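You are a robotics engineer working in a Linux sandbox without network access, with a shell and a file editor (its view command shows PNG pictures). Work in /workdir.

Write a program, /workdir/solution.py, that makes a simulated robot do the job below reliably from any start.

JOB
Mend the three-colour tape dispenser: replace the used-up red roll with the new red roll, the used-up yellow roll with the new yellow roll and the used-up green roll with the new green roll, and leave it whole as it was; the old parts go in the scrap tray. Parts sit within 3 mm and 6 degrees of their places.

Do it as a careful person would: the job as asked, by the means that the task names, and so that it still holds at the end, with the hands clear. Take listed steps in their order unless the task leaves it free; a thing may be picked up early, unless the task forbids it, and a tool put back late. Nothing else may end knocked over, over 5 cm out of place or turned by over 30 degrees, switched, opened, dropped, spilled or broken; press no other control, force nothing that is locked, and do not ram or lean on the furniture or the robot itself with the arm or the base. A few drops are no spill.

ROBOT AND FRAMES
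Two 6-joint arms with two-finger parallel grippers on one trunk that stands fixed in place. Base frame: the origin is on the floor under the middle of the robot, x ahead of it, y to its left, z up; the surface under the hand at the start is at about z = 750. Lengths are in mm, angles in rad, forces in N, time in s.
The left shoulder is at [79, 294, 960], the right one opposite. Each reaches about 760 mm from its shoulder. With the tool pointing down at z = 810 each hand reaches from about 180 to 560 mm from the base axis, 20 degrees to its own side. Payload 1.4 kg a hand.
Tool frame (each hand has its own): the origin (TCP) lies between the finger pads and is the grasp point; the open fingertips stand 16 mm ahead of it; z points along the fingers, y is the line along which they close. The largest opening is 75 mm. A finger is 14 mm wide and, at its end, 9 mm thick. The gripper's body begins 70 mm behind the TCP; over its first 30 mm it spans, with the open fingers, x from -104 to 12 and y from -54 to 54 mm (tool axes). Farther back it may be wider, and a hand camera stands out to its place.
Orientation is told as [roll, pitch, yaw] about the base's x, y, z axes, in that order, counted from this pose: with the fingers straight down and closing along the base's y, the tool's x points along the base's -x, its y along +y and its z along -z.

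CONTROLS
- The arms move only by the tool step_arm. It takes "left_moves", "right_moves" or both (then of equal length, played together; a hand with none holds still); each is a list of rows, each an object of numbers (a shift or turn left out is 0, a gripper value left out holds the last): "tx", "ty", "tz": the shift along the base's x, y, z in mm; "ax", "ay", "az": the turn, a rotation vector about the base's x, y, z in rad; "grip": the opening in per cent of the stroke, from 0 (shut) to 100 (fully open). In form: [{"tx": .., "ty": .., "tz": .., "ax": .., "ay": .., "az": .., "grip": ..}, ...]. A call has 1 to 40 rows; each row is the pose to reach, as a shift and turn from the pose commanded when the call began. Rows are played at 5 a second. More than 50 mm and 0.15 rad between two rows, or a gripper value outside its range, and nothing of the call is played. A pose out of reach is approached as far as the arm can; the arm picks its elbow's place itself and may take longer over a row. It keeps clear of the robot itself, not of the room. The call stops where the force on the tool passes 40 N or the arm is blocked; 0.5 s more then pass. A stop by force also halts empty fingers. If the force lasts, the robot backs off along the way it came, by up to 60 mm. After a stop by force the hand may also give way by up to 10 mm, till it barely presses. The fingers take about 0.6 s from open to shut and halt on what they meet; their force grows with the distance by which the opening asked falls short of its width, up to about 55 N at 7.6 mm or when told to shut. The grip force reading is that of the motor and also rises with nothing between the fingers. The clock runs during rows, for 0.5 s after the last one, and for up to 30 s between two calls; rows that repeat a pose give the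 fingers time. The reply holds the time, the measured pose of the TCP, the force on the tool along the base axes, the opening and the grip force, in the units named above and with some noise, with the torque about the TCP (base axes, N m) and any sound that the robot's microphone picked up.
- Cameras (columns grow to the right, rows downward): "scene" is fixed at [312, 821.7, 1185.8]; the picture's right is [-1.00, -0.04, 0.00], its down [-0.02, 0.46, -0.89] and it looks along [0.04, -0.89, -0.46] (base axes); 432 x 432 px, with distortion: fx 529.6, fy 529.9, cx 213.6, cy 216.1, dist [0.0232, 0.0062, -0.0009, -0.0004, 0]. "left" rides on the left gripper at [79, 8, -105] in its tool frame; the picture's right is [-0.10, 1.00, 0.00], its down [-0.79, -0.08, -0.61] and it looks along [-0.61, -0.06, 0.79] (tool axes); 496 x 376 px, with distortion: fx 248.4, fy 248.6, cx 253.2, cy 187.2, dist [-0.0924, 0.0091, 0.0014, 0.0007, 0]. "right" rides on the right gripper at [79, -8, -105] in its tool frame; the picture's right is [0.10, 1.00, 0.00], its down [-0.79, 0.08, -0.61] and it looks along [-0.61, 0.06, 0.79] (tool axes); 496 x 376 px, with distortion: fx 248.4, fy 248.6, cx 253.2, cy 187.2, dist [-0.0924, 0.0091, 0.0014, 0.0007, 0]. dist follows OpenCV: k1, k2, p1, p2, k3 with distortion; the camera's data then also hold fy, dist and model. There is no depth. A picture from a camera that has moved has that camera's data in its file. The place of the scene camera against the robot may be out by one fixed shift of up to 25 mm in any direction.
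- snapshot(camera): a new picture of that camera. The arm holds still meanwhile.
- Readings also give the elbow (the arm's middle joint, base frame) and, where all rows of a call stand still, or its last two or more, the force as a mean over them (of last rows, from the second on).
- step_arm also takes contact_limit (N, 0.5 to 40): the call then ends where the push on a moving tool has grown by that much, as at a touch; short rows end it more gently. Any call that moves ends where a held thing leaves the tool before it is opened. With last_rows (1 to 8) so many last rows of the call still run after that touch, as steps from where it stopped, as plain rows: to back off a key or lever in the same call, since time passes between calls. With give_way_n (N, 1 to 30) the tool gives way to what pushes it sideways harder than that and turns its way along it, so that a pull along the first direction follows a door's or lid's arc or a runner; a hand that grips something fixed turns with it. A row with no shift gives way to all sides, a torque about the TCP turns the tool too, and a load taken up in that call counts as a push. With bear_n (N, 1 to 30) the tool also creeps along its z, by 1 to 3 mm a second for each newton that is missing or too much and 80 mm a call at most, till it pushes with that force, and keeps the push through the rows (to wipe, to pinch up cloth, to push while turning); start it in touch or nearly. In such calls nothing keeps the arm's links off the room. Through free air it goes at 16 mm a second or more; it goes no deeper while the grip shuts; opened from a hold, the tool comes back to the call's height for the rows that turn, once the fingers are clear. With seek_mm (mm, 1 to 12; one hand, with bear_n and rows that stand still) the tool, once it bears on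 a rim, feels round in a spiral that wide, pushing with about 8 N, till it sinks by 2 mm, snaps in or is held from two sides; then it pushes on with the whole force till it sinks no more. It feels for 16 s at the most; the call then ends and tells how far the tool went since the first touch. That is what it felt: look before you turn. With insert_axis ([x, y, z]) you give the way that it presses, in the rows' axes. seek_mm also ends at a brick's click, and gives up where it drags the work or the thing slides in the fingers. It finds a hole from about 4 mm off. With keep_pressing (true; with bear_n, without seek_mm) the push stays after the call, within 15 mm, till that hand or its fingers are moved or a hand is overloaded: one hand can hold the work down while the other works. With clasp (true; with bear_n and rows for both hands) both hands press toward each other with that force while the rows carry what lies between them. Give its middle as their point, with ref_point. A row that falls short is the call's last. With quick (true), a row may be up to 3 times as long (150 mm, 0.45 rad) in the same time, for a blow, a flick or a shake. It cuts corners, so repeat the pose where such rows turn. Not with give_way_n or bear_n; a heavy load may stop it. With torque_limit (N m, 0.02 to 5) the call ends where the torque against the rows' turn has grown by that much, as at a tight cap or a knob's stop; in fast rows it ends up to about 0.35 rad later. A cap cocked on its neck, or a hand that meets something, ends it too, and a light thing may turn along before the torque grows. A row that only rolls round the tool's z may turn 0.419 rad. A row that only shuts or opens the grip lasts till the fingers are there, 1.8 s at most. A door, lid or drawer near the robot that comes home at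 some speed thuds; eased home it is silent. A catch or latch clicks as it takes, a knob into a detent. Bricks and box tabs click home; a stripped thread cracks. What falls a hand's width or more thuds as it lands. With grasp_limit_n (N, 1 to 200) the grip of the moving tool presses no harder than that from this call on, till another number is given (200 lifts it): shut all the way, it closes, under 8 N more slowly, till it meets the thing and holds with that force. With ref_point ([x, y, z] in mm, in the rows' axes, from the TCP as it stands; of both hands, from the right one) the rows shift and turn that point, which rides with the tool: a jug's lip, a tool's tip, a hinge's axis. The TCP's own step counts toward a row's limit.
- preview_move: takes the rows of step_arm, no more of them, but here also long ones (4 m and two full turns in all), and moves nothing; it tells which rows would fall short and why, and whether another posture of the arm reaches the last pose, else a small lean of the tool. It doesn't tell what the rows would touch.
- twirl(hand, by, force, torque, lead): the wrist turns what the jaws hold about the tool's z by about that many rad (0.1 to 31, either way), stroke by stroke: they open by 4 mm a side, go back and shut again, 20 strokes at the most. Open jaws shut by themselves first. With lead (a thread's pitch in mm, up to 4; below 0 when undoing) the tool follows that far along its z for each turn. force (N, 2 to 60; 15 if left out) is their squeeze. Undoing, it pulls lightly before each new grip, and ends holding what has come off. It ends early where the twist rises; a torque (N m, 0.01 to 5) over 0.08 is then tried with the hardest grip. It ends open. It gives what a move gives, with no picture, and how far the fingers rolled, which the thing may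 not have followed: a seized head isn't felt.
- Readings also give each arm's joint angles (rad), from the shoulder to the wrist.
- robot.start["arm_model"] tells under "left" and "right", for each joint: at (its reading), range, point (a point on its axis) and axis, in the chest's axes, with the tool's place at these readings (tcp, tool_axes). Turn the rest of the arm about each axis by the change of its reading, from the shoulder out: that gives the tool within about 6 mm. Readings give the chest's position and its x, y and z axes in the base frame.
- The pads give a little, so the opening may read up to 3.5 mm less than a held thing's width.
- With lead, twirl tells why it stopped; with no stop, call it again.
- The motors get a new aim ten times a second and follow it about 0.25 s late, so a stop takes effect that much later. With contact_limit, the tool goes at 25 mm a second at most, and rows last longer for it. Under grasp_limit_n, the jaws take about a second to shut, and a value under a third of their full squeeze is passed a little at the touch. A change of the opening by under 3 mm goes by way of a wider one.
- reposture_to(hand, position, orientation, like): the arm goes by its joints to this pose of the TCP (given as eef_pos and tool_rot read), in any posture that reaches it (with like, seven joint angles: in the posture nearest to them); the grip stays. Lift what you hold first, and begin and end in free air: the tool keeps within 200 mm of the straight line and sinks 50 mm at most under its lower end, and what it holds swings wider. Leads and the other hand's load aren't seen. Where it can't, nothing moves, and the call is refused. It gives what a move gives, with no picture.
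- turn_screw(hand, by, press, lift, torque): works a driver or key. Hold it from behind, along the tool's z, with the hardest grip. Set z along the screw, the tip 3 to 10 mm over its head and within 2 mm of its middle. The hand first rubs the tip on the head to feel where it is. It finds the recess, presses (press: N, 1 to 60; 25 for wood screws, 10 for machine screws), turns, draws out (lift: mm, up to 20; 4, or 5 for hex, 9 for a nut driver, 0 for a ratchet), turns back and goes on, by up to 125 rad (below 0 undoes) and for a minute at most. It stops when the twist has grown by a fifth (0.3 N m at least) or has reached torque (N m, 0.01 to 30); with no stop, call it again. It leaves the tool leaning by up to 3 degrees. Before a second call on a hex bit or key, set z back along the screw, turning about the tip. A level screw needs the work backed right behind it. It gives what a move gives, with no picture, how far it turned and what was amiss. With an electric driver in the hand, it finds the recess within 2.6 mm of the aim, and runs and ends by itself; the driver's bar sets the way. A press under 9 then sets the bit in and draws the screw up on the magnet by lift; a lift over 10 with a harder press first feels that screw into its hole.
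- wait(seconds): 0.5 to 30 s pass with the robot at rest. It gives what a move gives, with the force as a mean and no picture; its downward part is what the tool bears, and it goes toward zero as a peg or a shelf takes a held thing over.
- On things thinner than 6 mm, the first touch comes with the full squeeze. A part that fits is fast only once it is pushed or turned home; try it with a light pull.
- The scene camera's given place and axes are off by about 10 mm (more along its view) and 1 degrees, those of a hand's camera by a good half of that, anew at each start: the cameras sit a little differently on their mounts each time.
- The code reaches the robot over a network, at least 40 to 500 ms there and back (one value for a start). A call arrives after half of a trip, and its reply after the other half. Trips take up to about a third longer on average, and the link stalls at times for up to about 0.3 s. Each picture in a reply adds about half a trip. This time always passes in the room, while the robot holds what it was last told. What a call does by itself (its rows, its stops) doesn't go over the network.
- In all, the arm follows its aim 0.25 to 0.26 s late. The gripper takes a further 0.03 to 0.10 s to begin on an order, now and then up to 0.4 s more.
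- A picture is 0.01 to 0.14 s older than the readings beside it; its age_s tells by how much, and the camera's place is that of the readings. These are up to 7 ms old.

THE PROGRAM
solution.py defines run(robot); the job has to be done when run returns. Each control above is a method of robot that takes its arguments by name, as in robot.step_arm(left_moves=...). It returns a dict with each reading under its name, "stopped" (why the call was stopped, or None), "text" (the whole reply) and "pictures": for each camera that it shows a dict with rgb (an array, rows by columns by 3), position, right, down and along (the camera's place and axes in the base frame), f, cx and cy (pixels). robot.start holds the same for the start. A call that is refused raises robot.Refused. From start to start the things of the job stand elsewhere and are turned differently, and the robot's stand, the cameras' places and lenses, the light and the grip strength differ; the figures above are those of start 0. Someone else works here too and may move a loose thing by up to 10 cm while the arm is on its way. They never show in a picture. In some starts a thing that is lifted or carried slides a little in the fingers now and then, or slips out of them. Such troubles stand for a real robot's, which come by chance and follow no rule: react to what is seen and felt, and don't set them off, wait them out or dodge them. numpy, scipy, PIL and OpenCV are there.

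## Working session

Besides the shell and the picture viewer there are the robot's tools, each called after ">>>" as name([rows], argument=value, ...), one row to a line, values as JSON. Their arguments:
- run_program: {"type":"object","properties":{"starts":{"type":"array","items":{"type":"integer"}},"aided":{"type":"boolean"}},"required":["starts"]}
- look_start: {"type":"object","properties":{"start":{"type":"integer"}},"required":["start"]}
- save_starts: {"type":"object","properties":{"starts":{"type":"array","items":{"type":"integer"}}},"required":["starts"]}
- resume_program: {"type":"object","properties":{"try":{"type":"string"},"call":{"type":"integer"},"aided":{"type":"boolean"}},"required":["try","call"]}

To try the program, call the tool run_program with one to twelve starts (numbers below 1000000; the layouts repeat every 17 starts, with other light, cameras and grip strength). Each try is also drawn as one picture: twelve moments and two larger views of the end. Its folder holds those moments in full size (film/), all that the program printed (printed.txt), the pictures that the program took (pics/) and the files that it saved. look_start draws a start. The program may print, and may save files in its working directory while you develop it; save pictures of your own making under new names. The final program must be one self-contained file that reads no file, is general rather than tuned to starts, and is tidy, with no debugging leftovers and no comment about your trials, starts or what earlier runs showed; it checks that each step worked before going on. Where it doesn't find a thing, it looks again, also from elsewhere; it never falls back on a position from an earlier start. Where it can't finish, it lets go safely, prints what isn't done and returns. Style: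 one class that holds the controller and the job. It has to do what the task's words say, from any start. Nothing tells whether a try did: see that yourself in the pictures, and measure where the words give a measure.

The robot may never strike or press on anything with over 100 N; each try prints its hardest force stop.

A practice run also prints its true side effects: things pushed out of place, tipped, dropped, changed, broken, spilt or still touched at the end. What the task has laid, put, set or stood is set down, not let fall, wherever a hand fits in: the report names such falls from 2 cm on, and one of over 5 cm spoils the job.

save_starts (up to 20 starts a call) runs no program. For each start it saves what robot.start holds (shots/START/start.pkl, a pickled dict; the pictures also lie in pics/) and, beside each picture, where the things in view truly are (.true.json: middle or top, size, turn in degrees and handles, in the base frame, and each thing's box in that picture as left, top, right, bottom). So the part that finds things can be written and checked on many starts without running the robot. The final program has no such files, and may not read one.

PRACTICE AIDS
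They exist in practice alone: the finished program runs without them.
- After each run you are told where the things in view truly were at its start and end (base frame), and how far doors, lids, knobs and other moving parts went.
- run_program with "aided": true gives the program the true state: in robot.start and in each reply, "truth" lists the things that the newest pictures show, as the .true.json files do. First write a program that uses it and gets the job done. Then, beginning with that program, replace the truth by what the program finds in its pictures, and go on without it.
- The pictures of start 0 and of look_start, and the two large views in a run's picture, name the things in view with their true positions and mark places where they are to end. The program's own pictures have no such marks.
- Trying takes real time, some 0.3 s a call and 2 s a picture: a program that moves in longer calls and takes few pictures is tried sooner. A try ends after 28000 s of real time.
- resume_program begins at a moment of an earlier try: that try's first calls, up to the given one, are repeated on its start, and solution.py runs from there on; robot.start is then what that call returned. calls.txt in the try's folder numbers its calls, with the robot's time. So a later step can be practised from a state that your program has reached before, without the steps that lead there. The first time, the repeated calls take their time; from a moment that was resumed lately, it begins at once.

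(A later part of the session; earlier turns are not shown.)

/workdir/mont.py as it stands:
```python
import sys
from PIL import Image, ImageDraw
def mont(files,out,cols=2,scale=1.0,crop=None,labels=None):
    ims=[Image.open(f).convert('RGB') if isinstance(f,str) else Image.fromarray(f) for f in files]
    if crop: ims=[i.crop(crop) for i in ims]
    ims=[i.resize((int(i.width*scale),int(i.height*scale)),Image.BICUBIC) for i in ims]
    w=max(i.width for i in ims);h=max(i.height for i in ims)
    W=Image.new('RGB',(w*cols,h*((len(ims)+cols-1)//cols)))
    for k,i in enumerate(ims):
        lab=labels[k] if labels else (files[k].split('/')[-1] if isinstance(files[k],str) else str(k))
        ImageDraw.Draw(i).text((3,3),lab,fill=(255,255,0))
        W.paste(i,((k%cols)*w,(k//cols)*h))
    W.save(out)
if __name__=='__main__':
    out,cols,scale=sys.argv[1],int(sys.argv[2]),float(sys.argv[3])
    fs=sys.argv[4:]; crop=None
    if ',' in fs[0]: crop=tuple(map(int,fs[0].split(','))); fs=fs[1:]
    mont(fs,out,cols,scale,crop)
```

>>> run_program(starts=[255,256,257,258,259,260,261,262,263,264,265,266], aided=false)

```text
start 255: the program ran to its end; ended at 782 s after 377 calls; force stops 0; side effects: none; picture: runs/044_start255/film.png
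truly, at the start (base frame, mm): three-colour tape dispenser middle [370.0, 90.0, 778.0], turned -143.0 degrees; ribbed spindle middle [427.0, 105.0, 795.0], turned -147.0 degrees; ribbed spindle middle [384.0, 72.0, 795.0], turned -147.0 degrees; ribbed spindle middle [341.0, 40.0, 795.0], turned -147.0 degrees; red roll middle [572.0, -43.0, 759.0], turned -55.0 degrees; yellow roll middle [265.0, -298.0, 759.0], turned 68.0 degrees; green roll middle [370.0, -93.0, 759.0], turned 177.0 degrees; used-up red roll middle [427.0, 105.0, 795.0], turned 38.0 degrees; used-up yellow roll middle [384.0, 72.0, 795.0], turned 38.0 degrees; used-up green roll middle [341.0, 40.0, 795.0], turned 38.0 degrees; scrap top [471.0, 338.0, 754.0], turned -86.0 degrees; supply tray middle [471.0, -228.0, 756.0], turned -95.0 degrees; scrap tray middle [471.0, 338.0, 762.0], turned -86.0 degrees; clear tape roll middle [601.0, -122.0, 756.0], turned -90.0 degrees; empty tape core middle [622.0, 34.0, 787.0], turned 100.0 degrees; tape spindle middle [622.0, 37.0, 787.0], turned 90.0 degrees
truly, at the end (base frame, mm): three-colour tape dispenser middle [370.0, 90.0, 778.0], turned -143.0 degrees; ribbed spindle middle [427.0, 104.0, 795.0], turned 127.0 degrees; ribbed spindle middle [384.0, 71.0, 795.0], turned 127.0 degrees; ribbed spindle middle [341.0, 39.0, 795.0], turned 127.0 degrees; red roll middle [427.0, 104.0, 795.0], turned 127.0 degrees; yellow roll middle [384.0, 71.0, 795.0], turned 127.0 degrees; green roll middle [341.0, 39.0, 795.0], turned -53.0 degrees; used-up red roll middle [519.0, 347.0, 771.0], turned -86.0 degrees; used-up yellow roll middle [422.0, 340.0, 771.0], turned -86.0 degrees; used-up green roll middle [476.0, 344.0, 771.0], turned -86.0 degrees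; scrap top [471.0, 338.0, 754.0], turned -86.0 degrees; scrap tray middle [471.0, 338.0, 762.0], turned -86.0 degrees; supply tray middle [471.0, -228.0, 756.0], turned -95.0 degrees; stapler arm middle [331.0, -700.0, 791.0], turned to -0.0 degrees (shut 0.0, open 9.0); stapler middle [330.0, -700.0, 766.0], turned -20.0 degrees; front right aerial middle [670.0, 403.0, 820.0], turned to -16.2 degrees (shut 0.0, open -75.0)
truly, parts that move: front right aerial turns from 0 (shut) to -75 (open) degrees: -16.2 at the start, -16.2 to -16.2 on the way, -16.2 at the end; stapler arm turns from 0 (shut) to 9 (open) degrees: -0 at the start, -0 to -0 on the way, -0 at the end; tape end slides from 0 (shut) to 90 (open) mm: 0 at the start, 0 to 0 on the way, 0 at the end; right aerial turns from 0 (shut) to -75 (open) degrees: -5.1 at the start, -5.1 to -5.1 on the way, -5.1 at the end; router power button slides from 0 (shut) to 2 (open) mm: -0 at the start, -0 to -0 on the way, -0 at the end
The dispenser is mended.

start 256: the program ran to its end; ended at 714 s after 370 calls; force stops 0; side effects: none; picture: runs/044_start256/film.png
truly, at the start (base frame, mm): three-colour tape dispenser middle [326.0, -95.0, 778.0], turned -81.0 degrees; ribbed spindle middle [341.0, -38.0, 795.0], turned -86.0 degrees; ribbed spindle middle [349.0, -92.0, 795.0], turned -86.0 degrees; ribbed spindle middle [357.0, -145.0, 795.0], turned -86.0 degrees; red roll middle [493.0, -200.0, 759.0], turned 99.0 degrees; yellow roll middle [347.0, -333.0, 763.0], turned -116.0 degrees; green roll middle [370.0, -428.0, 759.0], turned -16.0 degrees; used-up red roll middle [341.0, -38.0, 795.0], turned 99.0 degrees; used-up yellow roll middle [349.0, -92.0, 795.0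], turned 99.0 degrees; used-up green roll middle [357.0, -145.0, 795.0], turned 99.0 degrees; scrap top [422.0, 154.0, 754.0], turned -120.0 degrees; supply tray middle [349.0, -346.0, 756.0], turned -90.0 degrees; scrap tray middle [422.0, 154.0, 762.0], turned -120.0 degrees; clear tape roll middle [551.0, -272.0, 756.0], turned -90.0 degrees; empty tape core middle [572.0, -117.0, 787.0], turned 100.0 degrees; tape spindle middle [572.0, -113.0, 787.0], turned 90.0 degrees
truly, at the end (base frame, mm): three-colour tape dispenser middle [326.0, -95.0, 778.0], turned -81.0 degrees; ribbed spindle middle [341.0, -38.0, 795.0], turned -171.0 degrees; ribbed spindle middle [349.0, -91.0, 795.0], turned -171.0 degrees; ribbed spindle middle [357.0, -144.0, 795.0], turned -171.0 degrees; red roll middle [341.0, -38.0, 795.0], turned 9.0 degrees; yellow roll middle [349.0, -91.0, 795.0], turned -171.0 degrees; green roll middle [357.0, -144.0, 795.0], turned 9.0 degrees; used-up red roll middle [470.0, 128.0, 771.0], turned -121.0 degrees; used-up yellow roll middle [377.0, 177.0, 771.0], turned 60.0 degrees; used-up green roll middle [424.0, 161.0, 771.0], turned -120.0 degrees; scrap top [422.0, 154.0, 754.0], turned -120.0 degrees; supply tray middle [348.0, -345.0, 756.0], turned -90.0 degrees; scrap tray middle [422.0, 154.0, 762.0], turned -120.0 degrees; tape end middle [527.0, -271.0, 756.0], slid to 0.0 (shut 0.0, open 90.0); clear tape roll middle [551.0, -272.0, 756.0], turned -90.0 degrees
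truly, parts that move: front right aerial turns from 0 (shut) to -75 (open) degrees: -16.2 at the start, -16.2 to -16.2 on the way, -16.2 at the end; front left aerial turns from 0 (shut) to 75 (open) degrees: 63.7 at the start, 63.7 to 63.7 on the way, 63.7 at the end; right aerial turns from 0 (shut) to -75 (open) degrees: -5.1 at the start, -5.1 to -5.1 on the way, -5.1 at the end; pairing button slides from 0 (shut) to 2 (open) mm: -0 at the start, -0 to -0 on the way, -0 at the end; tape end slides from 0 (shut) to 90 (open) mm: 0 at the start, 0 to 0 on the way, 0 at the end; router power button slides from 0 (shut) to 2 (open) mm: -0 at the start, -0 to -0 on the way, -0 at the end
The dispenser is mended.

start 257: the program ran to its end; ended at 981 s after 531 calls; force stops 0; side effects: none; picture: runs/044_start257/film.png
truly, at the start (base frame, mm): three-colour tape dispenser middle [349.0, 109.0, 778.0], turned -35.0 degrees; ribbed spindle middle [318.0, 159.0, 795.0], turned -40.0 degrees; ribbed spindle middle [362.0, 128.0, 795.0], turned -40.0 degrees; ribbed spindle middle [406.0, 96.0, 795.0], turned -40.0 degrees; red roll middle [395.0, -140.0, 763.0], turned -90.0 degrees; yellow roll middle [318.0, -145.0, 763.0], turned 103.0 degrees; green roll middle [354.0, -259.0, 759.0], turned 147.0 degrees; used-up red roll middle [318.0, 159.0, 795.0], turned 146.0 degrees; used-up yellow roll middle [362.0, 128.0, 795.0], turned 146.0 degrees; used-up green roll middle [406.0, 96.0, 795.0], turned 146.0 degrees; scrap top [486.0, 330.0, 754.0], turned -102.0 degrees; supply tray middle [395.0, -140.0, 756.0], turned -90.0 degrees; scrap tray middle [486.0, 330.0, 762.0], turned -102.0 degrees; tape spindle middle [622.0, 87.0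, 787.0], turned 90.0 degrees; clear tape roll middle [601.0, -72.0, 756.0], turned -90.0 degrees; empty tape core middle [622.0, 83.0, 787.0], turned 100.0 degrees
truly, at the end (base frame, mm): three-colour tape dispenser middle [349.0, 109.0, 778.0], turned -35.0 degrees; ribbed spindle middle [318.0, 159.0, 795.0], turned 56.0 degrees; ribbed spindle middle [362.0, 128.0, 795.0], turned -125.0 degrees; ribbed spindle middle [406.0, 97.0, 795.0], turned -125.0 degrees; red roll middle [318.0, 159.0, 795.0], turned 56.0 degrees; yellow roll middle [362.0, 128.0, 795.0], turned -124.0 degrees; green roll middle [406.0, 97.0, 795.0], turned 55.0 degrees; used-up red roll middle [536.0, 326.0, 771.0], turned -101.0 degrees; used-up yellow roll middle [435.0, 345.0, 771.0], turned -101.0 degrees; used-up green roll middle [489.0, 334.0, 771.0], turned -102.0 degrees; scrap top [486.0, 330.0, 754.0], turned -102.0 degrees; scrap tray middle [486.0, 330.0, 762.0], turned -102.0 degrees; stapler arm middle [331.0, -651.0, 791.0], turned to -0.0 degrees (shut 0.0, open 9.0); stapler middle [330.0, -650.0, 766.0], turned -20.0 degrees; supply tray middle [393.0, -140.0, 756.0], turned -90.0 degrees; highlighter middle [490.0, -650.0, 759.0], turned -10.0 degrees
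truly, parts that move: front right aerial turns from 0 (shut) to -75 (open) degrees: -16.2 at the start, -16.2 to -16.2 on the way, -16.2 at the end; stapler arm turns from 0 (shut) to 9 (open) degrees: -0 at the start, -0 to -0 on the way, -0 at the end; right aerial turns from 0 (shut) to -75 (open) degrees: -5.1 at the start, -5.1 to -5.1 on the way, -5.1 at the end; tape end slides from 0 (shut) to 90 (open) mm: 0 at the start, 0 to 0 on the way, 0 at the end
the left arm stopped: stopped in row 8 (left hand): the held thing left the tool; the commanded pose is now the measured one
the spindle has fallen out of the new green roll
the spindle is in the new green roll after all
the right hand does not get hold of the new green roll
the new green roll has moved in the left hand
the spindle has come loose in the new green roll
the new green roll has moved in the left hand
The dispenser is mended.

start 258: the program ran to its end; ended at 766 s after 384 calls; force stops 0; side effects: none; picture: runs/044_start258/film.png
truly, at the start (base frame, mm): three-colour tape dispenser middle [313.0, 83.0, 778.0], turned -93.0 degrees; ribbed spindle middle [339.0, 136.0, 795.0], turned -97.0 degrees; ribbed spindle middle [336.0, 82.0, 795.0], turned -97.0 degrees; ribbed spindle middle [334.0, 28.0, 795.0], turned -97.0 degrees; red roll middle [336.0, -65.0, 759.0], turned -174.0 degrees; yellow roll middle [541.0, 126.0, 759.0], turned 168.0 degrees; green roll middle [465.0, -294.0, 759.0], turned -32.0 degrees; used-up red roll middle [339.0, 136.0, 795.0], turned 88.0 degrees; used-up yellow roll middle [336.0, 82.0, 795.0], turned 88.0 degrees; used-up green roll middle [334.0, 28.0, 795.0], turned 88.0 degrees; scrap top [401.0, 344.0, 754.0], turned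 -95.0 degrees; scrap tray middle [401.0, 344.0, 762.0], turned -95.0 degrees; supply tray middle [395.0, -190.0, 756.0], turned -90.0 degrees; clear tape roll middle [601.0, -122.0, 756.0], turned -90.0 degrees; empty tape core middle [622.0, 33.0, 787.0], turned 100.0 degrees; tape spindle middle [622.0, 37.0, 787.0], turned 90.0 degrees
truly, at the end (base frame, mm): three-colour tape dispenser middle [313.0, 83.0, 778.0], turned -93.0 degrees; ribbed spindle middle [339.0, 137.0, 795.0], turned 177.0 degrees; ribbed spindle middle [336.0, 83.0, 795.0], turned 177.0 degrees; ribbed spindle middle [333.0, 28.0, 795.0], turned 177.0 degrees; red roll middle [339.0, 137.0, 795.0], turned -3.0 degrees; yellow roll middle [336.0, 83.0, 795.0], turned -3.0 degrees; green roll middle [333.0, 28.0, 795.0], turned 177.0 degrees; used-up red roll middle [449.0, 337.0, 771.0], turned 85.0 degrees; used-up yellow roll middle [350.0, 349.0, 771.0], turned 84.0 degrees; used-up green roll middle [403.0, 350.0, 771.0], turned -95.0 degrees; scrap top [401.0, 344.0, 754.0], turned -95.0 degrees; scrap tray middle [401.0, 344.0, 762.0], turned -95.0 degrees; supply tray middle [395.0, -190.0, 756.0], turned -90.0 degrees; stapler arm middle [331.0, -701.0, 791.0], turned to -0.0 degrees (shut 0.0, open 9.0); stapler middle [330.0, -700.0, 766.0], turned -20.0 degrees; highlighter middle [490.0, -700.0, 759.0], turned -10.0 degrees
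truly, parts that move: front right aerial turns from 0 (shut) to -75 (open) degrees: -16.2 at the start, -16.2 to -16.2 on the way, -16.2 at the end; stapler arm turns from 0 (shut) to 9 (open) degrees: -0 at the start, -0 to -0 on the way, -0 at the end; tape end slides from 0 (shut) to 90 (open) mm: 0 at the start, 0 to 0 on the way, 0 at the end; right aerial turns from 0 (shut) to -75 (open) degrees: -5.1 at the start, -5.1 to -5.1 on the way, -5.1 at the end; router power button slides from 0 (shut) to 2 (open) mm: -0 at the start, -0 to -0 on the way, -0 at the end
The dispenser is mended.

start 259: the program ran to its end; ended at 789 s after 379 calls; force stops 0; side effects: none; picture: runs/044_start259/film.png
truly, at the start (base frame, mm): three-colour tape dispenser middle [434.0, 32.0, 778.0], turned -83.0 degrees; ribbed spindle middle [450.0, 88.0, 795.0], turned -87.0 degrees; ribbed spindle middle [457.0, 35.0, 795.0], turned -87.0 degrees; ribbed spindle middle [464.0, -19.0, 795.0], turned -87.0 degrees; red roll middle [499.0, -121.0, 759.0], turned -4.0 degrees; yellow roll middle [331.0, -157.0, 759.0], turned -103.0 degrees; green roll middle [377.0, -328.0, 759.0], turned -12.0 degrees; used-up red roll middle [450.0, 88.0, 795.0], turned 98.0 degrees; used-up yellow roll middle [457.0, 35.0, 795.0], turned 98.0 degrees; used-up green roll middle [464.0, -19.0, 795.0], turned 98.0 degrees; scrap top [367.0, 261.0, 754.0], turned -108.0 degrees; scrap tray middle [367.0, 261.0, 762.0], turned -108.0 degrees; supply tray middle [395.0, -240.0, 756.0], turned -90.0 degrees; clear tape roll middle [601.0, -172.0, 756.0], turned -90.0 degrees; empty tape core middle [622.0, -17.0, 787.0], turned 100.0 degrees; tape spindle middle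 [622.0, -13.0, 787.0], turned 90.0 degrees
truly, at the end (base frame, mm): three-colour tape dispenser middle [434.0, 32.0, 778.0], turned -82.0 degrees; ribbed spindle middle [450.0, 88.0, 795.0], turned -172.0 degrees; ribbed spindle middle [457.0, 35.0, 795.0], turned 8.0 degrees; ribbed spindle middle [464.0, -19.0, 795.0], turned 8.0 degrees; red roll middle [450.0, 88.0, 795.0], turned -172.0 degrees; yellow roll middle [457.0, 35.0, 795.0], turned 8.0 degrees; green roll middle [464.0, -19.0, 795.0], turned -172.0 degrees; used-up red roll middle [419.0, 250.0, 771.0], turned -108.0 degrees; used-up yellow roll middle [346.0, 274.0, 771.0], turned -108.0 degrees; used-up green roll middle [385.0, 225.0, 771.0], turned 117.0 degrees; scrap top [367.0, 261.0, 754.0], turned -108.0 degrees; scrap tray middle [367.0, 261.0, 762.0], turned -108.0 degrees; supply tray middle [395.0, -242.0, 756.0], turned -89.0 degrees; stapler arm middle [331.0, -751.0, 791.0], turned to -0.0 degrees (shut 0.0, open 9.0); front right aerial middle [670.0, 353.0, 820.0], turned to -16.2 degrees (shut 0.0, open -75.0); stapler middle [330.0, -750.0, 766.0], turned -20.0 degrees
truly, parts that move: front right aerial turns from 0 (shut) to -75 (open) degrees: -16.2 at the start, -16.2 to -16.2 on the way, -16.2 at the end; stapler arm turns from 0 (shut) to 9 (open) degrees: -0 at the start, -0 to -0 on the way, -0 at the end; tape end slides from 0 (shut) to 90 (open) mm: 0 at the start, 0 to 0 on the way, 0 at the end
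The dispenser is mended.

start 260: the program ran to its end; ended at 834 s after 381 calls; force stops 0; side effects: none; picture: runs/044_start260/film.png
truly, at the start (base frame, mm): three-colour tape dispenser middle [371.0, 147.0, 778.0], turned -145.0 degrees; ribbed spindle middle [428.0, 159.0, 795.0], turned -150.0 degrees; ribbed spindle middle [384.0, 128.0, 795.0], turned -150.0 degrees; ribbed spindle middle [340.0, 98.0, 795.0], turned -150.0 degrees; red roll middle [308.0, -262.0, 759.0], turned 74.0 degrees; yellow roll middle [492.0, -243.0, 759.0], turned -88.0 degrees; green roll middle [360.0, -116.0, 763.0], turned -103.0 degrees; used-up red roll middle [428.0, 159.0, 795.0], turned 35.0 degrees; used-up yellow roll middle [384.0, 128.0, 795.0], turned 35.0 degrees; used-up green roll middle [340.0, 98.0, 795.0], turned 35.0 degrees; scrap top [356.0, 364.0, 754.0], turned -102.0 degrees; supply tray middle [407.0, -135.0, 756.0], turned -88.0 degrees; scrap tray middle [356.0, 364.0, 762.0], turned -102.0 degrees; clear tape roll middle [601.0, -72.0, 756.0], turned -90.0 degrees; tape spindle middle [622.0, 87.0, 787.0], turned 90.0 degrees; empty tape core middle [622.0, 84.0, 787.0], turned 100.0 degrees
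truly, at the end (base frame, mm): three-colour tape dispenser middle [371.0, 147.0, 778.0], turned -145.0 degrees; ribbed spindle middle [430.0, 159.0, 795.0], turned 124.0 degrees; ribbed spindle middle [385.0, 128.0, 795.0], turned 124.0 degrees; ribbed spindle middle [341.0, 98.0, 795.0], turned -55.0 degrees; red roll middle [430.0, 159.0, 795.0], turned 124.0 degrees; yellow roll middle [385.0, 128.0, 795.0], turned 124.0 degrees; green roll middle [341.0, 98.0, 795.0], turned -55.0 degrees; used-up red roll middle [405.0, 350.0, 771.0], turned 78.0 degrees; used-up yellow roll middle [343.0, 400.0, 771.0], turned -57.0 degrees; used-up green roll middle [322.0, 347.0, 771.0], turned -12.0 degrees; scrap top [356.0, 364.0, 754.0], turned -102.0 degrees; scrap tray middle [356.0, 364.0, 762.0], turned -102.0 degrees; stapler arm middle [331.0, -650.0, 791.0], turned to -0.0 degrees (shut 0.0, open 9.0); stapler middle [330.0, -650.0, 766.0], turned -20.0 degrees; supply tray middle [407.0, -135.0, 756.0], turned -88.0 degrees; highlighter middle [490.0, -650.0, 759.0], turned -10.0 degrees
truly, parts that move: front right aerial turns from 0 (shut) to -75 (open) degrees: -16.2 at the start, -16.2 to -16.2 on the way, -16.2 at the end; stapler arm turns from 0 (shut) to 9 (open) degrees: -0 at the start, -0 to -0 on the way, -0 at the end; tape end slides from 0 (shut) to 90 (open) mm: 0 at the start, 0 to 0 on the way, 0 at the end
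The dispenser is mended.

start 261: the program ran to its end; ended at 741 s after 382 calls; force stops 0; side effects: none; picture: runs/044_start261/film.png
truly, at the start (base frame, mm): three-colour tape dispenser middle [322.0, -61.0, 778.0], turned -74.0 degrees; ribbed spindle middle [329.0, -2.0, 795.0], turned -78.0 degrees; ribbed spindle middle [344.0, -54.0, 795.0], turned -78.0 degrees; ribbed spindle middle [359.0, -106.0, 795.0], turned -78.0 degrees; red roll middle [186.0, -455.0, 759.0], turned 172.0 degrees; yellow roll middle [328.0, -231.0, 759.0], turned -40.0 degrees; green roll middle [429.0, -230.0, 759.0], turned 2.0 degrees; used-up red roll middle [329.0, -2.0, 795.0], turned 107.0 degrees; used-up yellow roll middle [344.0, -54.0, 795.0], turned 107.0 degrees; used-up green roll middle [359.0, -106.0, 795.0], turned 107.0 degrees; scrap top [355.0, 173.0, 754.0], turned -81.0 degrees; scrap tray middle [355.0, 173.0, 762.0], turned -81.0 degrees; supply tray middle [295.0, -340.0, 756.0], turned -90.0 degrees; clear tape roll middle [501.0, -272.0, 756.0], turned -90.0 degrees; tape spindle middle [522.0, -113.0, 787.0], turned 90.0 degrees; empty tape core middle [522.0, -117.0, 787.0], turned 100.0 degrees
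truly, at the end (base frame, mm): three-colour tape dispenser middle [322.0, -61.0, 778.0], turned -74.0 degrees; ribbed spindle middle [329.0, -2.0, 795.0], turned -163.0 degrees; ribbed spindle middle [344.0, -54.0, 795.0], turned 17.0 degrees; ribbed spindle middle [359.0, -106.0, 795.0], turned -164.0 degrees; red roll middle [329.0, -2.0, 795.0], turned -163.0 degrees; yellow roll middle [344.0, -54.0, 795.0], turned 17.0 degrees; green roll middle [359.0, -106.0, 795.0], turned -164.0 degrees; used-up red roll middle [406.0, 179.0, 771.0], turned 100.0 degrees; used-up yellow roll middle [336.0, 146.0, 771.0], turned -126.0 degrees; used-up green roll middle [331.0, 195.0, 771.0], turned -170.0 degrees; scrap top [355.0, 173.0, 754.0], turned -81.0 degrees; supply tray middle [295.0, -340.0, 756.0], turned -90.0 degrees; scrap tray middle [355.0, 173.0, 762.0], turned -81.0 degrees; clear tape roll middle [501.0, -272.0, 756.0], turned -90.0 degrees; empty tape core middle [522.0, -117.0, 787.0], turned 100.0 degrees; tape spindle middle [522.0, -113.0, 787.0], turned 90.0 degrees
truly, parts that move: front right aerial turns from 0 (shut) to -75 (open) degrees: -16.2 at the start, -16.2 to -16.2 on the way, -16.2 at the end; tape end slides from 0 (shut) to 90 (open) mm: 0 at the start, 0 to 0 on the way, 0 at the end; right aerial turns from 0 (shut) to -75 (open) degrees: -5.1 at the start, -5.1 to -5.1 on the way, -5.1 at the end; wi-fi button slides from 0 (shut) to 2 (open) mm: -0 at the start, -0 to -0 on the way, -0 at the end
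The dispenser is mended.

start 262: the program ran to its end; ended at 778 s after 374 calls; force stops 0; side effects: none; picture: runs/044_start262/film.png
truly, at the start (base frame, mm): three-colour tape dispenser middle [435.0, 107.0, 778.0], turned -131.0 degrees; ribbed spindle middle [488.0, 133.0, 795.0], turned -135.0 degrees; ribbed spindle middle [453.0, 92.0, 795.0], turned -135.0 degrees; ribbed spindle middle [417.0, 51.0, 795.0], turned -135.0 degrees; red roll middle [486.0, -102.0, 763.0], turned -160.0 degrees; yellow roll middle [393.0, -76.0, 763.0], turned 178.0 degrees; green roll middle [313.0, -188.0, 759.0], turned 158.0 degrees; used-up red roll middle [488.0, 133.0, 795.0], turned 50.0 degrees; used-up yellow roll middle [453.0, 92.0, 795.0], turned 50.0 degrees; used-up green roll middle [417.0, 51.0, 795.0], turned 50.0 degrees; scrap top [497.0, 326.0, 754.0], turned -79.0 degrees; supply tray middle [445.0, -90.0, 756.0], turned -90.0 degrees; scrap tray middle [497.0, 326.0, 762.0], turned -79.0 degrees; tape spindle middle [672.0, 137.0, 787.0], turned 90.0 degrees; empty tape core middle [672.0, 133.0, 787.0], turned 100.0 degrees; tape dispenser middle [662.0, 137.0, 776.0], turned -90.0 degrees
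truly, at the end (base frame, mm): three-colour tape dispenser middle [435.0, 107.0, 778.0], turned -131.0 degrees; ribbed spindle middle [488.0, 133.0, 795.0], turned -41.0 degrees; ribbed spindle middle [453.0, 92.0, 795.0], turned -42.0 degrees; ribbed spindle middle [418.0, 51.0, 795.0], turned -41.0 degrees; red roll middle [488.0, 133.0, 795.0], turned -41.0 degrees; yellow roll middle [453.0, 92.0, 795.0], turned -42.0 degrees; green roll middle [418.0, 51.0, 795.0], turned 139.0 degrees; used-up red roll middle [545.0, 333.0, 771.0], turned 101.0 degrees; used-up yellow roll middle [448.0, 324.0, 771.0], turned -79.0 degrees; used-up green roll middle [498.0, 332.0, 771.0], turned -80.0 degrees; scrap top [497.0, 326.0, 754.0], turned -79.0 degrees; stapler arm middle [381.0, -601.0, 791.0], turned to -0.0 degrees (shut 0.0, open 9.0); scrap tray middle [497.0, 326.0, 762.0], turned -79.0 degrees; stapler middle [380.0, -600.0, 766.0], turned -20.0 degrees; highlighter middle [540.0, -600.0, 759.0], turned -10.0 degrees; supply tray middle [445.0, -90.0, 756.0], turned -90.0 degrees
truly, parts that move: stapler arm turns from 0 (shut) to 9 (open) degrees: -0 at the start, -0 to -0 on the way, -0 at the end; tape end slides from 0 (shut) to 90 (open) mm: 0 at the start, 0 to 0 on the way, 0 at the end; front right aerial turns from 0 (shut) to -75 (open) degrees: -16.2 at the start, -16.2 to -16.2 on the way, -16.2 at the end
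the new red roll has moved in the left hand
The dispenser is mended.

start 263: the program ran to its end; ended at 911 s after 462 calls; force stops 0; side effects: none; picture: runs/044_start263/film.png
truly, at the start (base frame, mm): three-colour tape dispenser middle [368.0, -16.0, 778.0], turned -83.0 degrees; ribbed spindle middle [385.0, 41.0, 795.0], turned -88.0 degrees; ribbed spindle middle [391.0, -13.0, 795.0], turned -88.0 degrees; ribbed spindle middle [397.0, -67.0, 795.0], turned -88.0 degrees; red roll middle [509.0, -103.0, 759.0], turned 161.0 degrees; yellow roll middle [281.0, -198.0, 759.0], turned -76.0 degrees; green roll middle [294.0, -375.0, 759.0], turned -82.0 degrees; used-up red roll middle [385.0, 41.0, 795.0], turned 97.0 degrees; used-up yellow roll middle [391.0, -13.0, 795.0], turned 97.0 degrees; used-up green roll middle [397.0, -67.0, 795.0], turned 97.0 degrees; scrap top [381.0, 207.0, 754.0], turned -98.0 degrees; scrap tray middle [381.0, 207.0, 762.0], turned -98.0 degrees; supply tray middle [395.0, -290.0, 756.0], turned -90.0 degrees; clear tape roll middle [601.0, -222.0, 756.0], turned -90.0 degrees; empty tape core middle [622.0, -67.0, 787.0], turned 100.0 degrees; tape spindle middle [622.0, -63.0, 787.0], turned 90.0 degrees
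truly, at the end (base frame, mm): three-colour tape dispenser middle [368.0, -16.0, 778.0], turned -83.0 degrees; ribbed spindle middle [385.0, 41.0, 795.0], turned -173.0 degrees; ribbed spindle middle [391.0, -12.0, 795.0], turned -173.0 degrees; ribbed spindle middle [397.0, -66.0, 795.0], turned -173.0 degrees; red roll middle [385.0, 41.0, 795.0], turned 7.0 degrees; yellow roll middle [391.0, -12.0, 795.0], turned -173.0 degrees; green roll middle [397.0, -66.0, 795.0], turned -173.0 degrees; used-up red roll middle [432.0, 202.0, 771.0], turned -98.0 degrees; used-up yellow roll middle [357.0, 210.0, 771.0], turned 82.0 degrees; used-up green roll middle [336.0, 242.0, 771.0], turned -143.0 degrees; scrap top [380.0, 207.0, 754.0], turned -98.0 degrees; supply tray middle [395.0, -290.0, 756.0], turned -90.0 degrees; scrap tray middle [380.0, 207.0, 762.0], turned -98.0 degrees; front right aerial middle [670.0, 303.0, 820.0], turned to -16.2 degrees (shut 0.0, open -75.0); tape end middle [577.0, -221.0, 756.0], slid to 0.0 (shut 0.0, open 90.0); network plug middle [676.0, 379.0, 779.0], turned -99.0 degrees
truly, parts that move: tape end slides from 0 (shut) to 90 (open) mm: 0 at the start, 0 to 0 on the way, 0 at the end; front right aerial turns from 0 (shut) to -75 (open) degrees: -16.2 at the start, -16.2 to -16.2 on the way, -16.2 at the end; right aerial turns from 0 (shut) to -75 (open) degrees: -5.1 at the start, -5.1 to -5.1 on the way, -5.1 at the end
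the used-up red roll has moved in the left hand
the right hand closed to 33.4 mm at the spindle of the red roll
the used-up red roll has moved in the left hand
the right arm stopped: stopped in row 5 (right hand): the held thing left the tool; the commanded pose is now the measured one
the left arm stopped: stopped in row 6 (left hand): the held thing left the tool; the commanded pose is now the measured one
The dispenser is mended.

start 264: the program ran to its end; ended at 863 s after 407 calls; force stops 0; side effects: none; picture: runs/044_start264/film.png
truly, at the start (base frame, mm): three-colour tape dispenser middle [451.0, 86.0, 778.0], turned -84.0 degrees; ribbed spindle middle [468.0, 142.0, 795.0], turned -89.0 degrees; ribbed spindle middle [474.0, 88.0, 795.0], turned -89.0 degrees; ribbed spindle middle [479.0, 34.0, 795.0], turned -89.0 degrees; red roll middle [540.0, -361.0, 759.0], turned -7.0 degrees; yellow roll middle [406.0, -114.0, 759.0], turned -170.0 degrees; green roll middle [624.0, -100.0, 759.0], turned 116.0 degrees; used-up red roll middle [468.0, 142.0, 795.0], turned 97.0 degrees; used-up yellow roll middle [474.0, 88.0, 795.0], turned 97.0 degrees; used-up green roll middle [479.0, 34.0, 795.0], turned 97.0 degrees; scrap top [459.0, 300.0, 754.0], turned -59.0 degrees; scrap tray middle [459.0, 300.0, 762.0], turned -59.0 degrees; supply tray middle [495.0, -240.0, 756.0], turned -90.0 degrees; stapler arm middle [431.0, -750.0, 791.0], turned to -0.0 degrees (shut 0.0, open 9.0); stapler middle [430.0, -750.0, 766.0], turned -20.0 degrees
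truly, at the end (base frame, mm): three-colour tape dispenser middle [451.0, 86.0, 778.0], turned -84.0 degrees; ribbed spindle middle [468.0, 142.0, 795.0], turned -174.0 degrees; ribbed spindle middle [474.0, 89.0, 795.0], turned -174.0 degrees; ribbed spindle middle [479.0, 35.0, 795.0], turned -174.0 degrees; red roll middle [468.0, 142.0, 795.0], turned -174.0 degrees; yellow roll middle [474.0, 89.0, 795.0], turned 6.0 degrees; green roll middle [479.0, 35.0, 795.0], turned -174.0 degrees; used-up red roll middle [502.0, 332.0, 771.0], turned -59.0 degrees; used-up yellow roll middle [421.0, 271.0, 771.0], turned 121.0 degrees; used-up green roll middle [471.0, 275.0, 771.0], turned 76.0 degrees; scrap top [459.0, 300.0, 754.0], turned -59.0 degrees; scrap tray middle [459.0, 300.0, 762.0], turned -59.0 degrees; supply tray middle [495.0, -240.0, 756.0], turned -90.0 degrees; stapler arm middle [431.0, -750.0, 791.0], turned to -0.0 degrees (shut 0.0, open 9.0)
truly, parts that move: stapler arm turns from 0 (shut) to 9 (open) degrees: -0 at the start, -0 to -0 on the way, -0 at the end; front right aerial turns from 0 (shut) to -75 (open) degrees: -16.2 at the start, -16.2 to -16.2 on the way, -16.2 at the end; tape end slides from 0 (shut) to 90 (open) mm: 0 at the start, 0 to 0 on the way, 0 at the end; right aerial turns from 0 (shut) to -75 (open) degrees: -5.1 at the start, -5.1 to -5.1 on the way, -5.1 at the end; router power button slides from 0 (shut) to 2 (open) mm: -0 at the start, -0 to -0 on the way, -0 at the end
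The dispenser is mended.

start 265: the program ran to its end; ended at 915 s after 453 calls; force stops 0; side effects: none; picture: runs/044_start265/film.png
truly, at the start (base frame, mm): three-colour tape dispenser middle [360.0, -169.0, 778.0], turned -98.0 degrees; ribbed spindle middle [390.0, -119.0, 795.0], turned -103.0 degrees; ribbed spindle middle [382.0, -173.0, 795.0], turned -103.0 degrees; ribbed spindle middle [374.0, -226.0, 795.0], turned -103.0 degrees; red roll middle [222.0, -45.0, 759.0], turned -178.0 degrees; yellow roll middle [189.0, -434.0, 759.0], turned 168.0 degrees; green roll middle [439.0, -454.0, 759.0], turned 72.0 degrees; used-up red roll middle [390.0, -119.0, 795.0], turned 82.0 degrees; used-up yellow roll middle [382.0, -173.0, 795.0], turned 82.0 degrees; used-up green roll middle [374.0, -226.0, 795.0], turned 82.0 degrees; scrap top [245.0, 114.0, 754.0], turned -112.0 degrees; supply tray middle [295.0, -340.0, 756.0], turned -90.0 degrees; scrap tray middle [245.0, 114.0, 762.0], turned -112.0 degrees; clear tape roll middle [501.0, -272.0, 756.0], turned -90.0 degrees; tape spindle middle [522.0, -113.0, 787.0], turned 90.0 degrees; empty tape core middle [522.0, -117.0, 787.0], turned 100.0 degrees
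truly, at the end (base frame, mm): three-colour tape dispenser middle [359.0, -169.0, 778.0], turned -98.0 degrees; ribbed spindle middle [390.0, -120.0, 795.0], turned -8.0 degrees; ribbed spindle middle [382.0, -174.0, 795.0], turned -8.0 degrees; ribbed spindle middle [374.0, -227.0, 795.0], turned -8.0 degrees; red roll middle [390.0, -120.0, 795.0], turned 172.0 degrees; yellow roll middle [382.0, -174.0, 795.0], turned -8.0 degrees; green roll middle [374.0, -227.0, 795.0], turned 172.0 degrees; used-up red roll middle [276.0, 126.0, 771.0], turned -19.0 degrees; used-up yellow roll middle [256.0, 78.0, 771.0], turned -23.0 degrees; used-up green roll middle [234.0, 153.0, 771.0], turned -160.0 degrees; scrap top [246.0, 113.0, 754.0], turned -113.0 degrees; supply tray middle [295.0, -340.0, 756.0], turned -90.0 degrees; clear tape roll middle [501.0, -272.0, 756.0], turned -90.0 degrees; front right aerial middle [570.0, 253.0, 820.0], turned to -16.2 degrees (shut 0.0, open -75.0); scrap tray middle [246.0, 113.0, 762.0], turned -113.0 degrees; empty tape core middle [522.0, -117.0, 787.0], turned 100.0 degrees
truly, parts that move: front right aerial turns from 0 (shut) to -75 (open) degrees: -16.2 at the start, -16.2 to -16.2 on the way, -16.2 at the end; tape end slides from 0 (shut) to 90 (open) mm: 0 at the start, 0 to 0 on the way, 0 at the end; right aerial turns from 0 (shut) to -75 (open) degrees: -5.1 at the start, -5.1 to -5.1 on the way, -5.1 at the end; router power button slides from 0 (shut) to 2 (open) mm: -0 at the start, -0 to -0 on the way, -0 at the end; pairing button slides from 0 (shut) to 2 (open) mm: -0 at the start, -0 to -0 on the way, -0 at the end; stapler arm turns from 0 (shut) to 9 (open) degrees: -0 at the start, -0 to -0 on the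 way, -0 at the end
the right hand closed to 54.2 mm at the new green roll
The dispenser is mended.

start 266: the program ran to its end; ended at 889 s after 391 calls; force stops 0; side effects: none; picture: runs/044_start266/film.png
truly, at the start (base frame, mm): three-colour tape dispenser middle [475.0, 83.0, 778.0], turned -84.0 degrees; ribbed spindle middle [492.0, 139.0, 795.0], turned -89.0 degrees; ribbed spindle middle [498.0, 85.0, 795.0], turned -89.0 degrees; ribbed spindle middle [503.0, 32.0, 795.0], turned -89.0 degrees; red roll middle [403.0, -249.0, 763.0], turned -120.0 degrees; yellow roll middle [625.0, -92.0, 759.0], turned -85.0 degrees; green roll middle [409.0, -80.0, 759.0], turned -165.0 degrees; used-up red roll middle [492.0, 139.0, 795.0], turned 96.0 degrees; used-up yellow roll middle [498.0, 85.0, 795.0], turned 96.0 degrees; used-up green roll middle [503.0, 32.0, 795.0], turned 96.0 degrees; scrap top [444.0, 344.0, 754.0], turned -53.0 degrees; scrap tray middle [444.0, 344.0, 762.0], turned -53.0 degrees; supply tray middle [477.0, -232.0, 756.0], turned -93.0 degrees
truly, at the end (base frame, mm): three-colour tape dispenser middle [475.0, 83.0, 778.0], turned -84.0 degrees; ribbed spindle middle [492.0, 139.0, 795.0], turned 6.0 degrees; ribbed spindle middle [498.0, 86.0, 795.0], turned -174.0 degrees; ribbed spindle middle [503.0, 31.0, 795.0], turned 6.0 degrees; red roll middle [492.0, 139.0, 795.0], turned -174.0 degrees; yellow roll middle [498.0, 86.0, 795.0], turned -176.0 degrees; green roll middle [503.0, 31.0, 795.0], turned 6.0 degrees; used-up red roll middle [439.0, 305.0, 771.0], turned 82.0 degrees; used-up yellow roll middle [450.0, 376.0, 771.0], turned 82.0 degrees; used-up green roll middle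 [501.0, 361.0, 771.0], turned -98.0 degrees; scrap tray middle [444.0, 344.0, 762.0], turned -53.0 degrees; supply tray middle [477.0, -232.0, 756.0], turned -93.0 degrees; stapler arm middle [431.0, -700.0, 791.0], turned to -0.0 degrees (shut 0.0, open 9.0); stapler middle [430.0, -700.0, 766.0], turned -20.0 degrees
truly, parts that move: stapler arm turns from 0 (shut) to 9 (open) degrees: -0 at the start, -0 to -0 on the way, -0 at the end; front right aerial turns from 0 (shut) to -75 (open) degrees: -16.2 at the start, -16.2 to -16.2 on the way, -16.2 at the end; tape end slides from 0 (shut) to 90 (open) mm: 0 at the start, 0 to 0 on the way, 0 at the end; right aerial turns from 0 (shut) to -75 (open) degrees: -5.1 at the start, -5.1 to -5.1 on the way, -5.1 at the end; router power button slides from 0 (shut) to 2 (open) mm: -0 at the start, -0 to -0 on the way, -0 at the end
The dispenser is mended.
```

```bash
cd /workdir && cat src/[a-z]_*.py | cmp - solution.py && cp solution.py old/solution_044.py && rm -rf old/src_044 && cp -r src old/src_044 && ls runs/044_start257 && for d in runs/044_*; do echo "$d: $(tr '\n' ';' < $d/printed.txt | cut -c1-400)"; done; grep -n "left the tool" runs/044_start257/calls.txt runs/044_start263/calls.txt | cut -c1-260
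```

```text
calls.txt
film
film.png
pics
printed.txt
solution.py
runs/044_start255: The dispenser is mended.;
runs/044_start256: The dispenser is mended.;
runs/044_start257: the left arm stopped: stopped in row 8 (left hand): the held thing left the tool; the commanded pose is now the measured one;the spindle has fallen out of the new green roll;the spindle is in the new green roll after all;the right hand does not get hold of the new green roll;the new green roll has moved in the left hand;the spindle has come loose in the new green roll;the new green roll has moved 
runs/044_start258: The dispenser is mended.;
runs/044_start259: The dispenser is mended.;
runs/044_start260: The dispenser is mended.;
runs/044_start261: The dispenser is mended.;
runs/044_start262: the new red roll has moved in the left hand;The dispenser is mended.;
runs/044_start263: the used-up red roll has moved in the left hand;the right hand closed to 33.4 mm at the spindle of the red roll;the used-up red roll has moved in the left hand;the right arm stopped: stopped in row 5 (right hand): the held thing left the tool; the commanded pose is now the measured one;the left arm stopped: stopped in row 6 (left hand): the held thing left the tool; the commanded pose is now the m
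runs/044_start264: The dispenser is mended.;
runs/044_start265: the right hand closed to 54.2 mm at the new green roll;The dispenser is mended.;
runs/044_start266: The dispenser is mended.;
```

View /workdir/runs/044_start257/film.png

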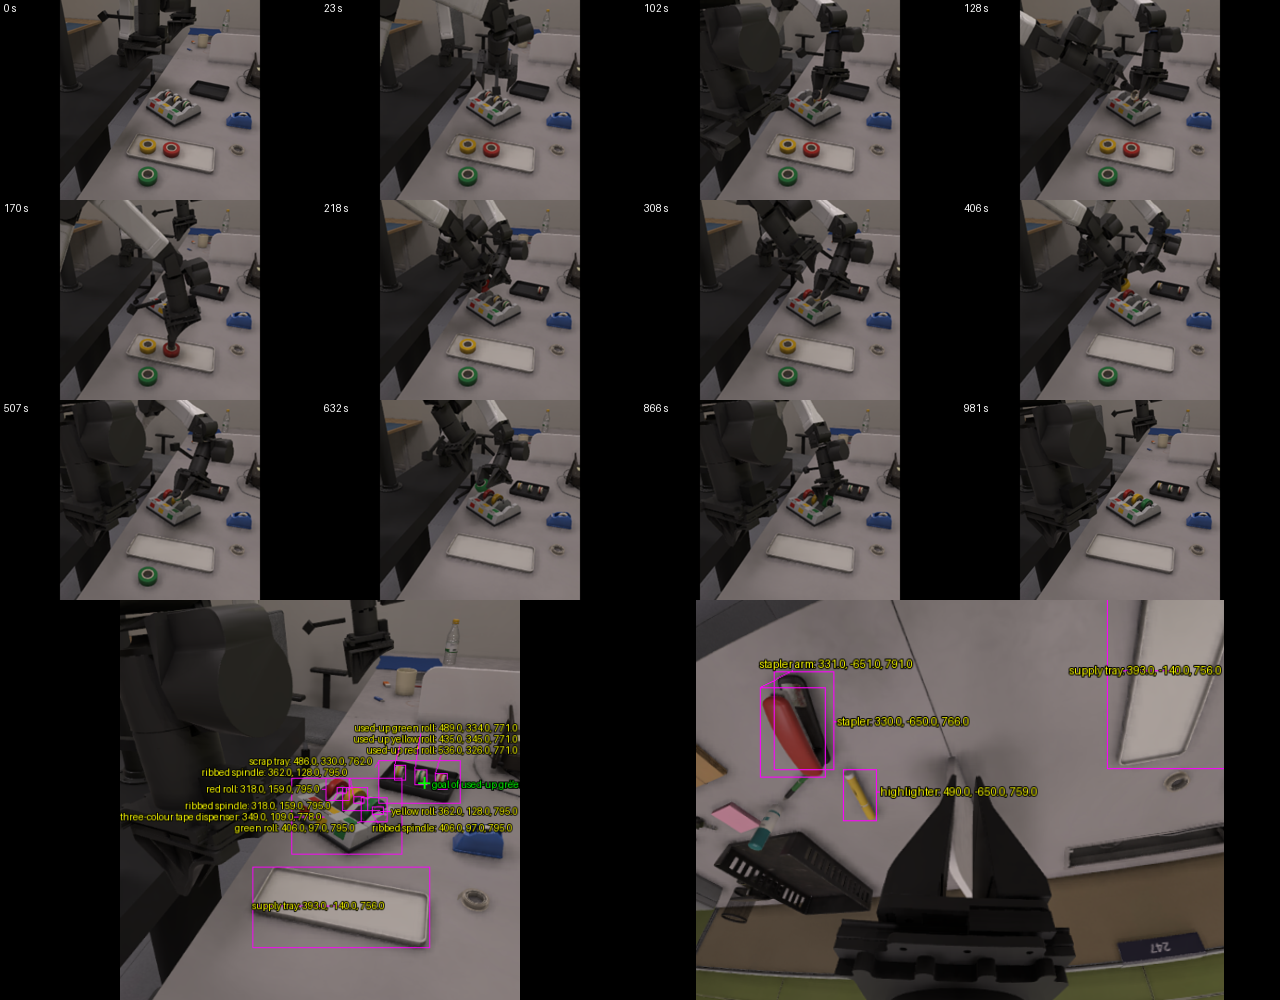

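```bash
cd /workdir && ls runs/044_start257/pics | grep png | tail -52 | tr '\n' ' '; echo; sed -n '1,3p' runs/044_start257/calls.txt | cut -c1-200; awk 'NR>=355 && NR<=385' runs/044_start257/calls.txt | cut -c1-130
```

```text
281_left.png 285_left.png 293_left.png 296_left.png 298_right.png 301_right.png 311_left.png 315_left.png 322_left.png 325_right.png 328_right.png 340_right.png 349_right.png 352_right.png 354_left.png 357_left.png 365_left.png 369_right.png 372_right.png 379_left.png 389_left.png 391_left.png 393_left.png 395_left.png 397_left.png 403_left.png 411_right.png 427_right.png 430_right.png 437_right.png 439_right.png 441_left.png 444_left.png 453_left.png 456_right.png 459_right.png 472_left.png 478_right.png 482_right.png 495_left.png 499_left.png 502_left.png 520_left.png 529_left.png 540_left.png 542_left.png 547_right.png 550_right.png 558_left.png 561_left.png 565_left.png 578_left.png 
1 5.3 s step_arm
2 10.3 s step_arm
3 10.4 s snapshot
355 677.2 s step_arm
356 677.3 s snapshot
357 681.8 s step_arm
358 683.0 s step_arm
359 684.0 s step_arm
360 685.0 s step_arm
361 691.3 s step_arm
362 691.4 s snapshot
363 699.1 s step_arm
364 700.3 s step_arm
365 701.3 s step_arm
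366 702.3 s step_arm
367 708.9 s step_arm
368 712.7 s step_arm
369 712.8 s snapshot
370 716.6 s step_arm
371 717.9 s step_arm
372 719.0 s step_arm
373 720.0 s step_arm
374 721.2 s step_arm
375 722.4 s step_arm
376 723.4 s step_arm
377 724.6 s step_arm
378 725.8 s step_arm
379 726.6 s step_arm
380 727.5 s step_arm
381 728.5 s step_arm
382 730.3 s step_arm
383 735.3 s step_arm
384 738.1 s step_arm
385 738.2 s snapshot
```

```bash
cd /workdir && python3 mont.py v/m.jpg 5 0.75 runs/044_start257/pics/{379,389,391,397,411,430,439,453,472,482,495,499,502,520,529,540,542,558,565,578}_*.png >/dev/null
```

```text
(no output)
```

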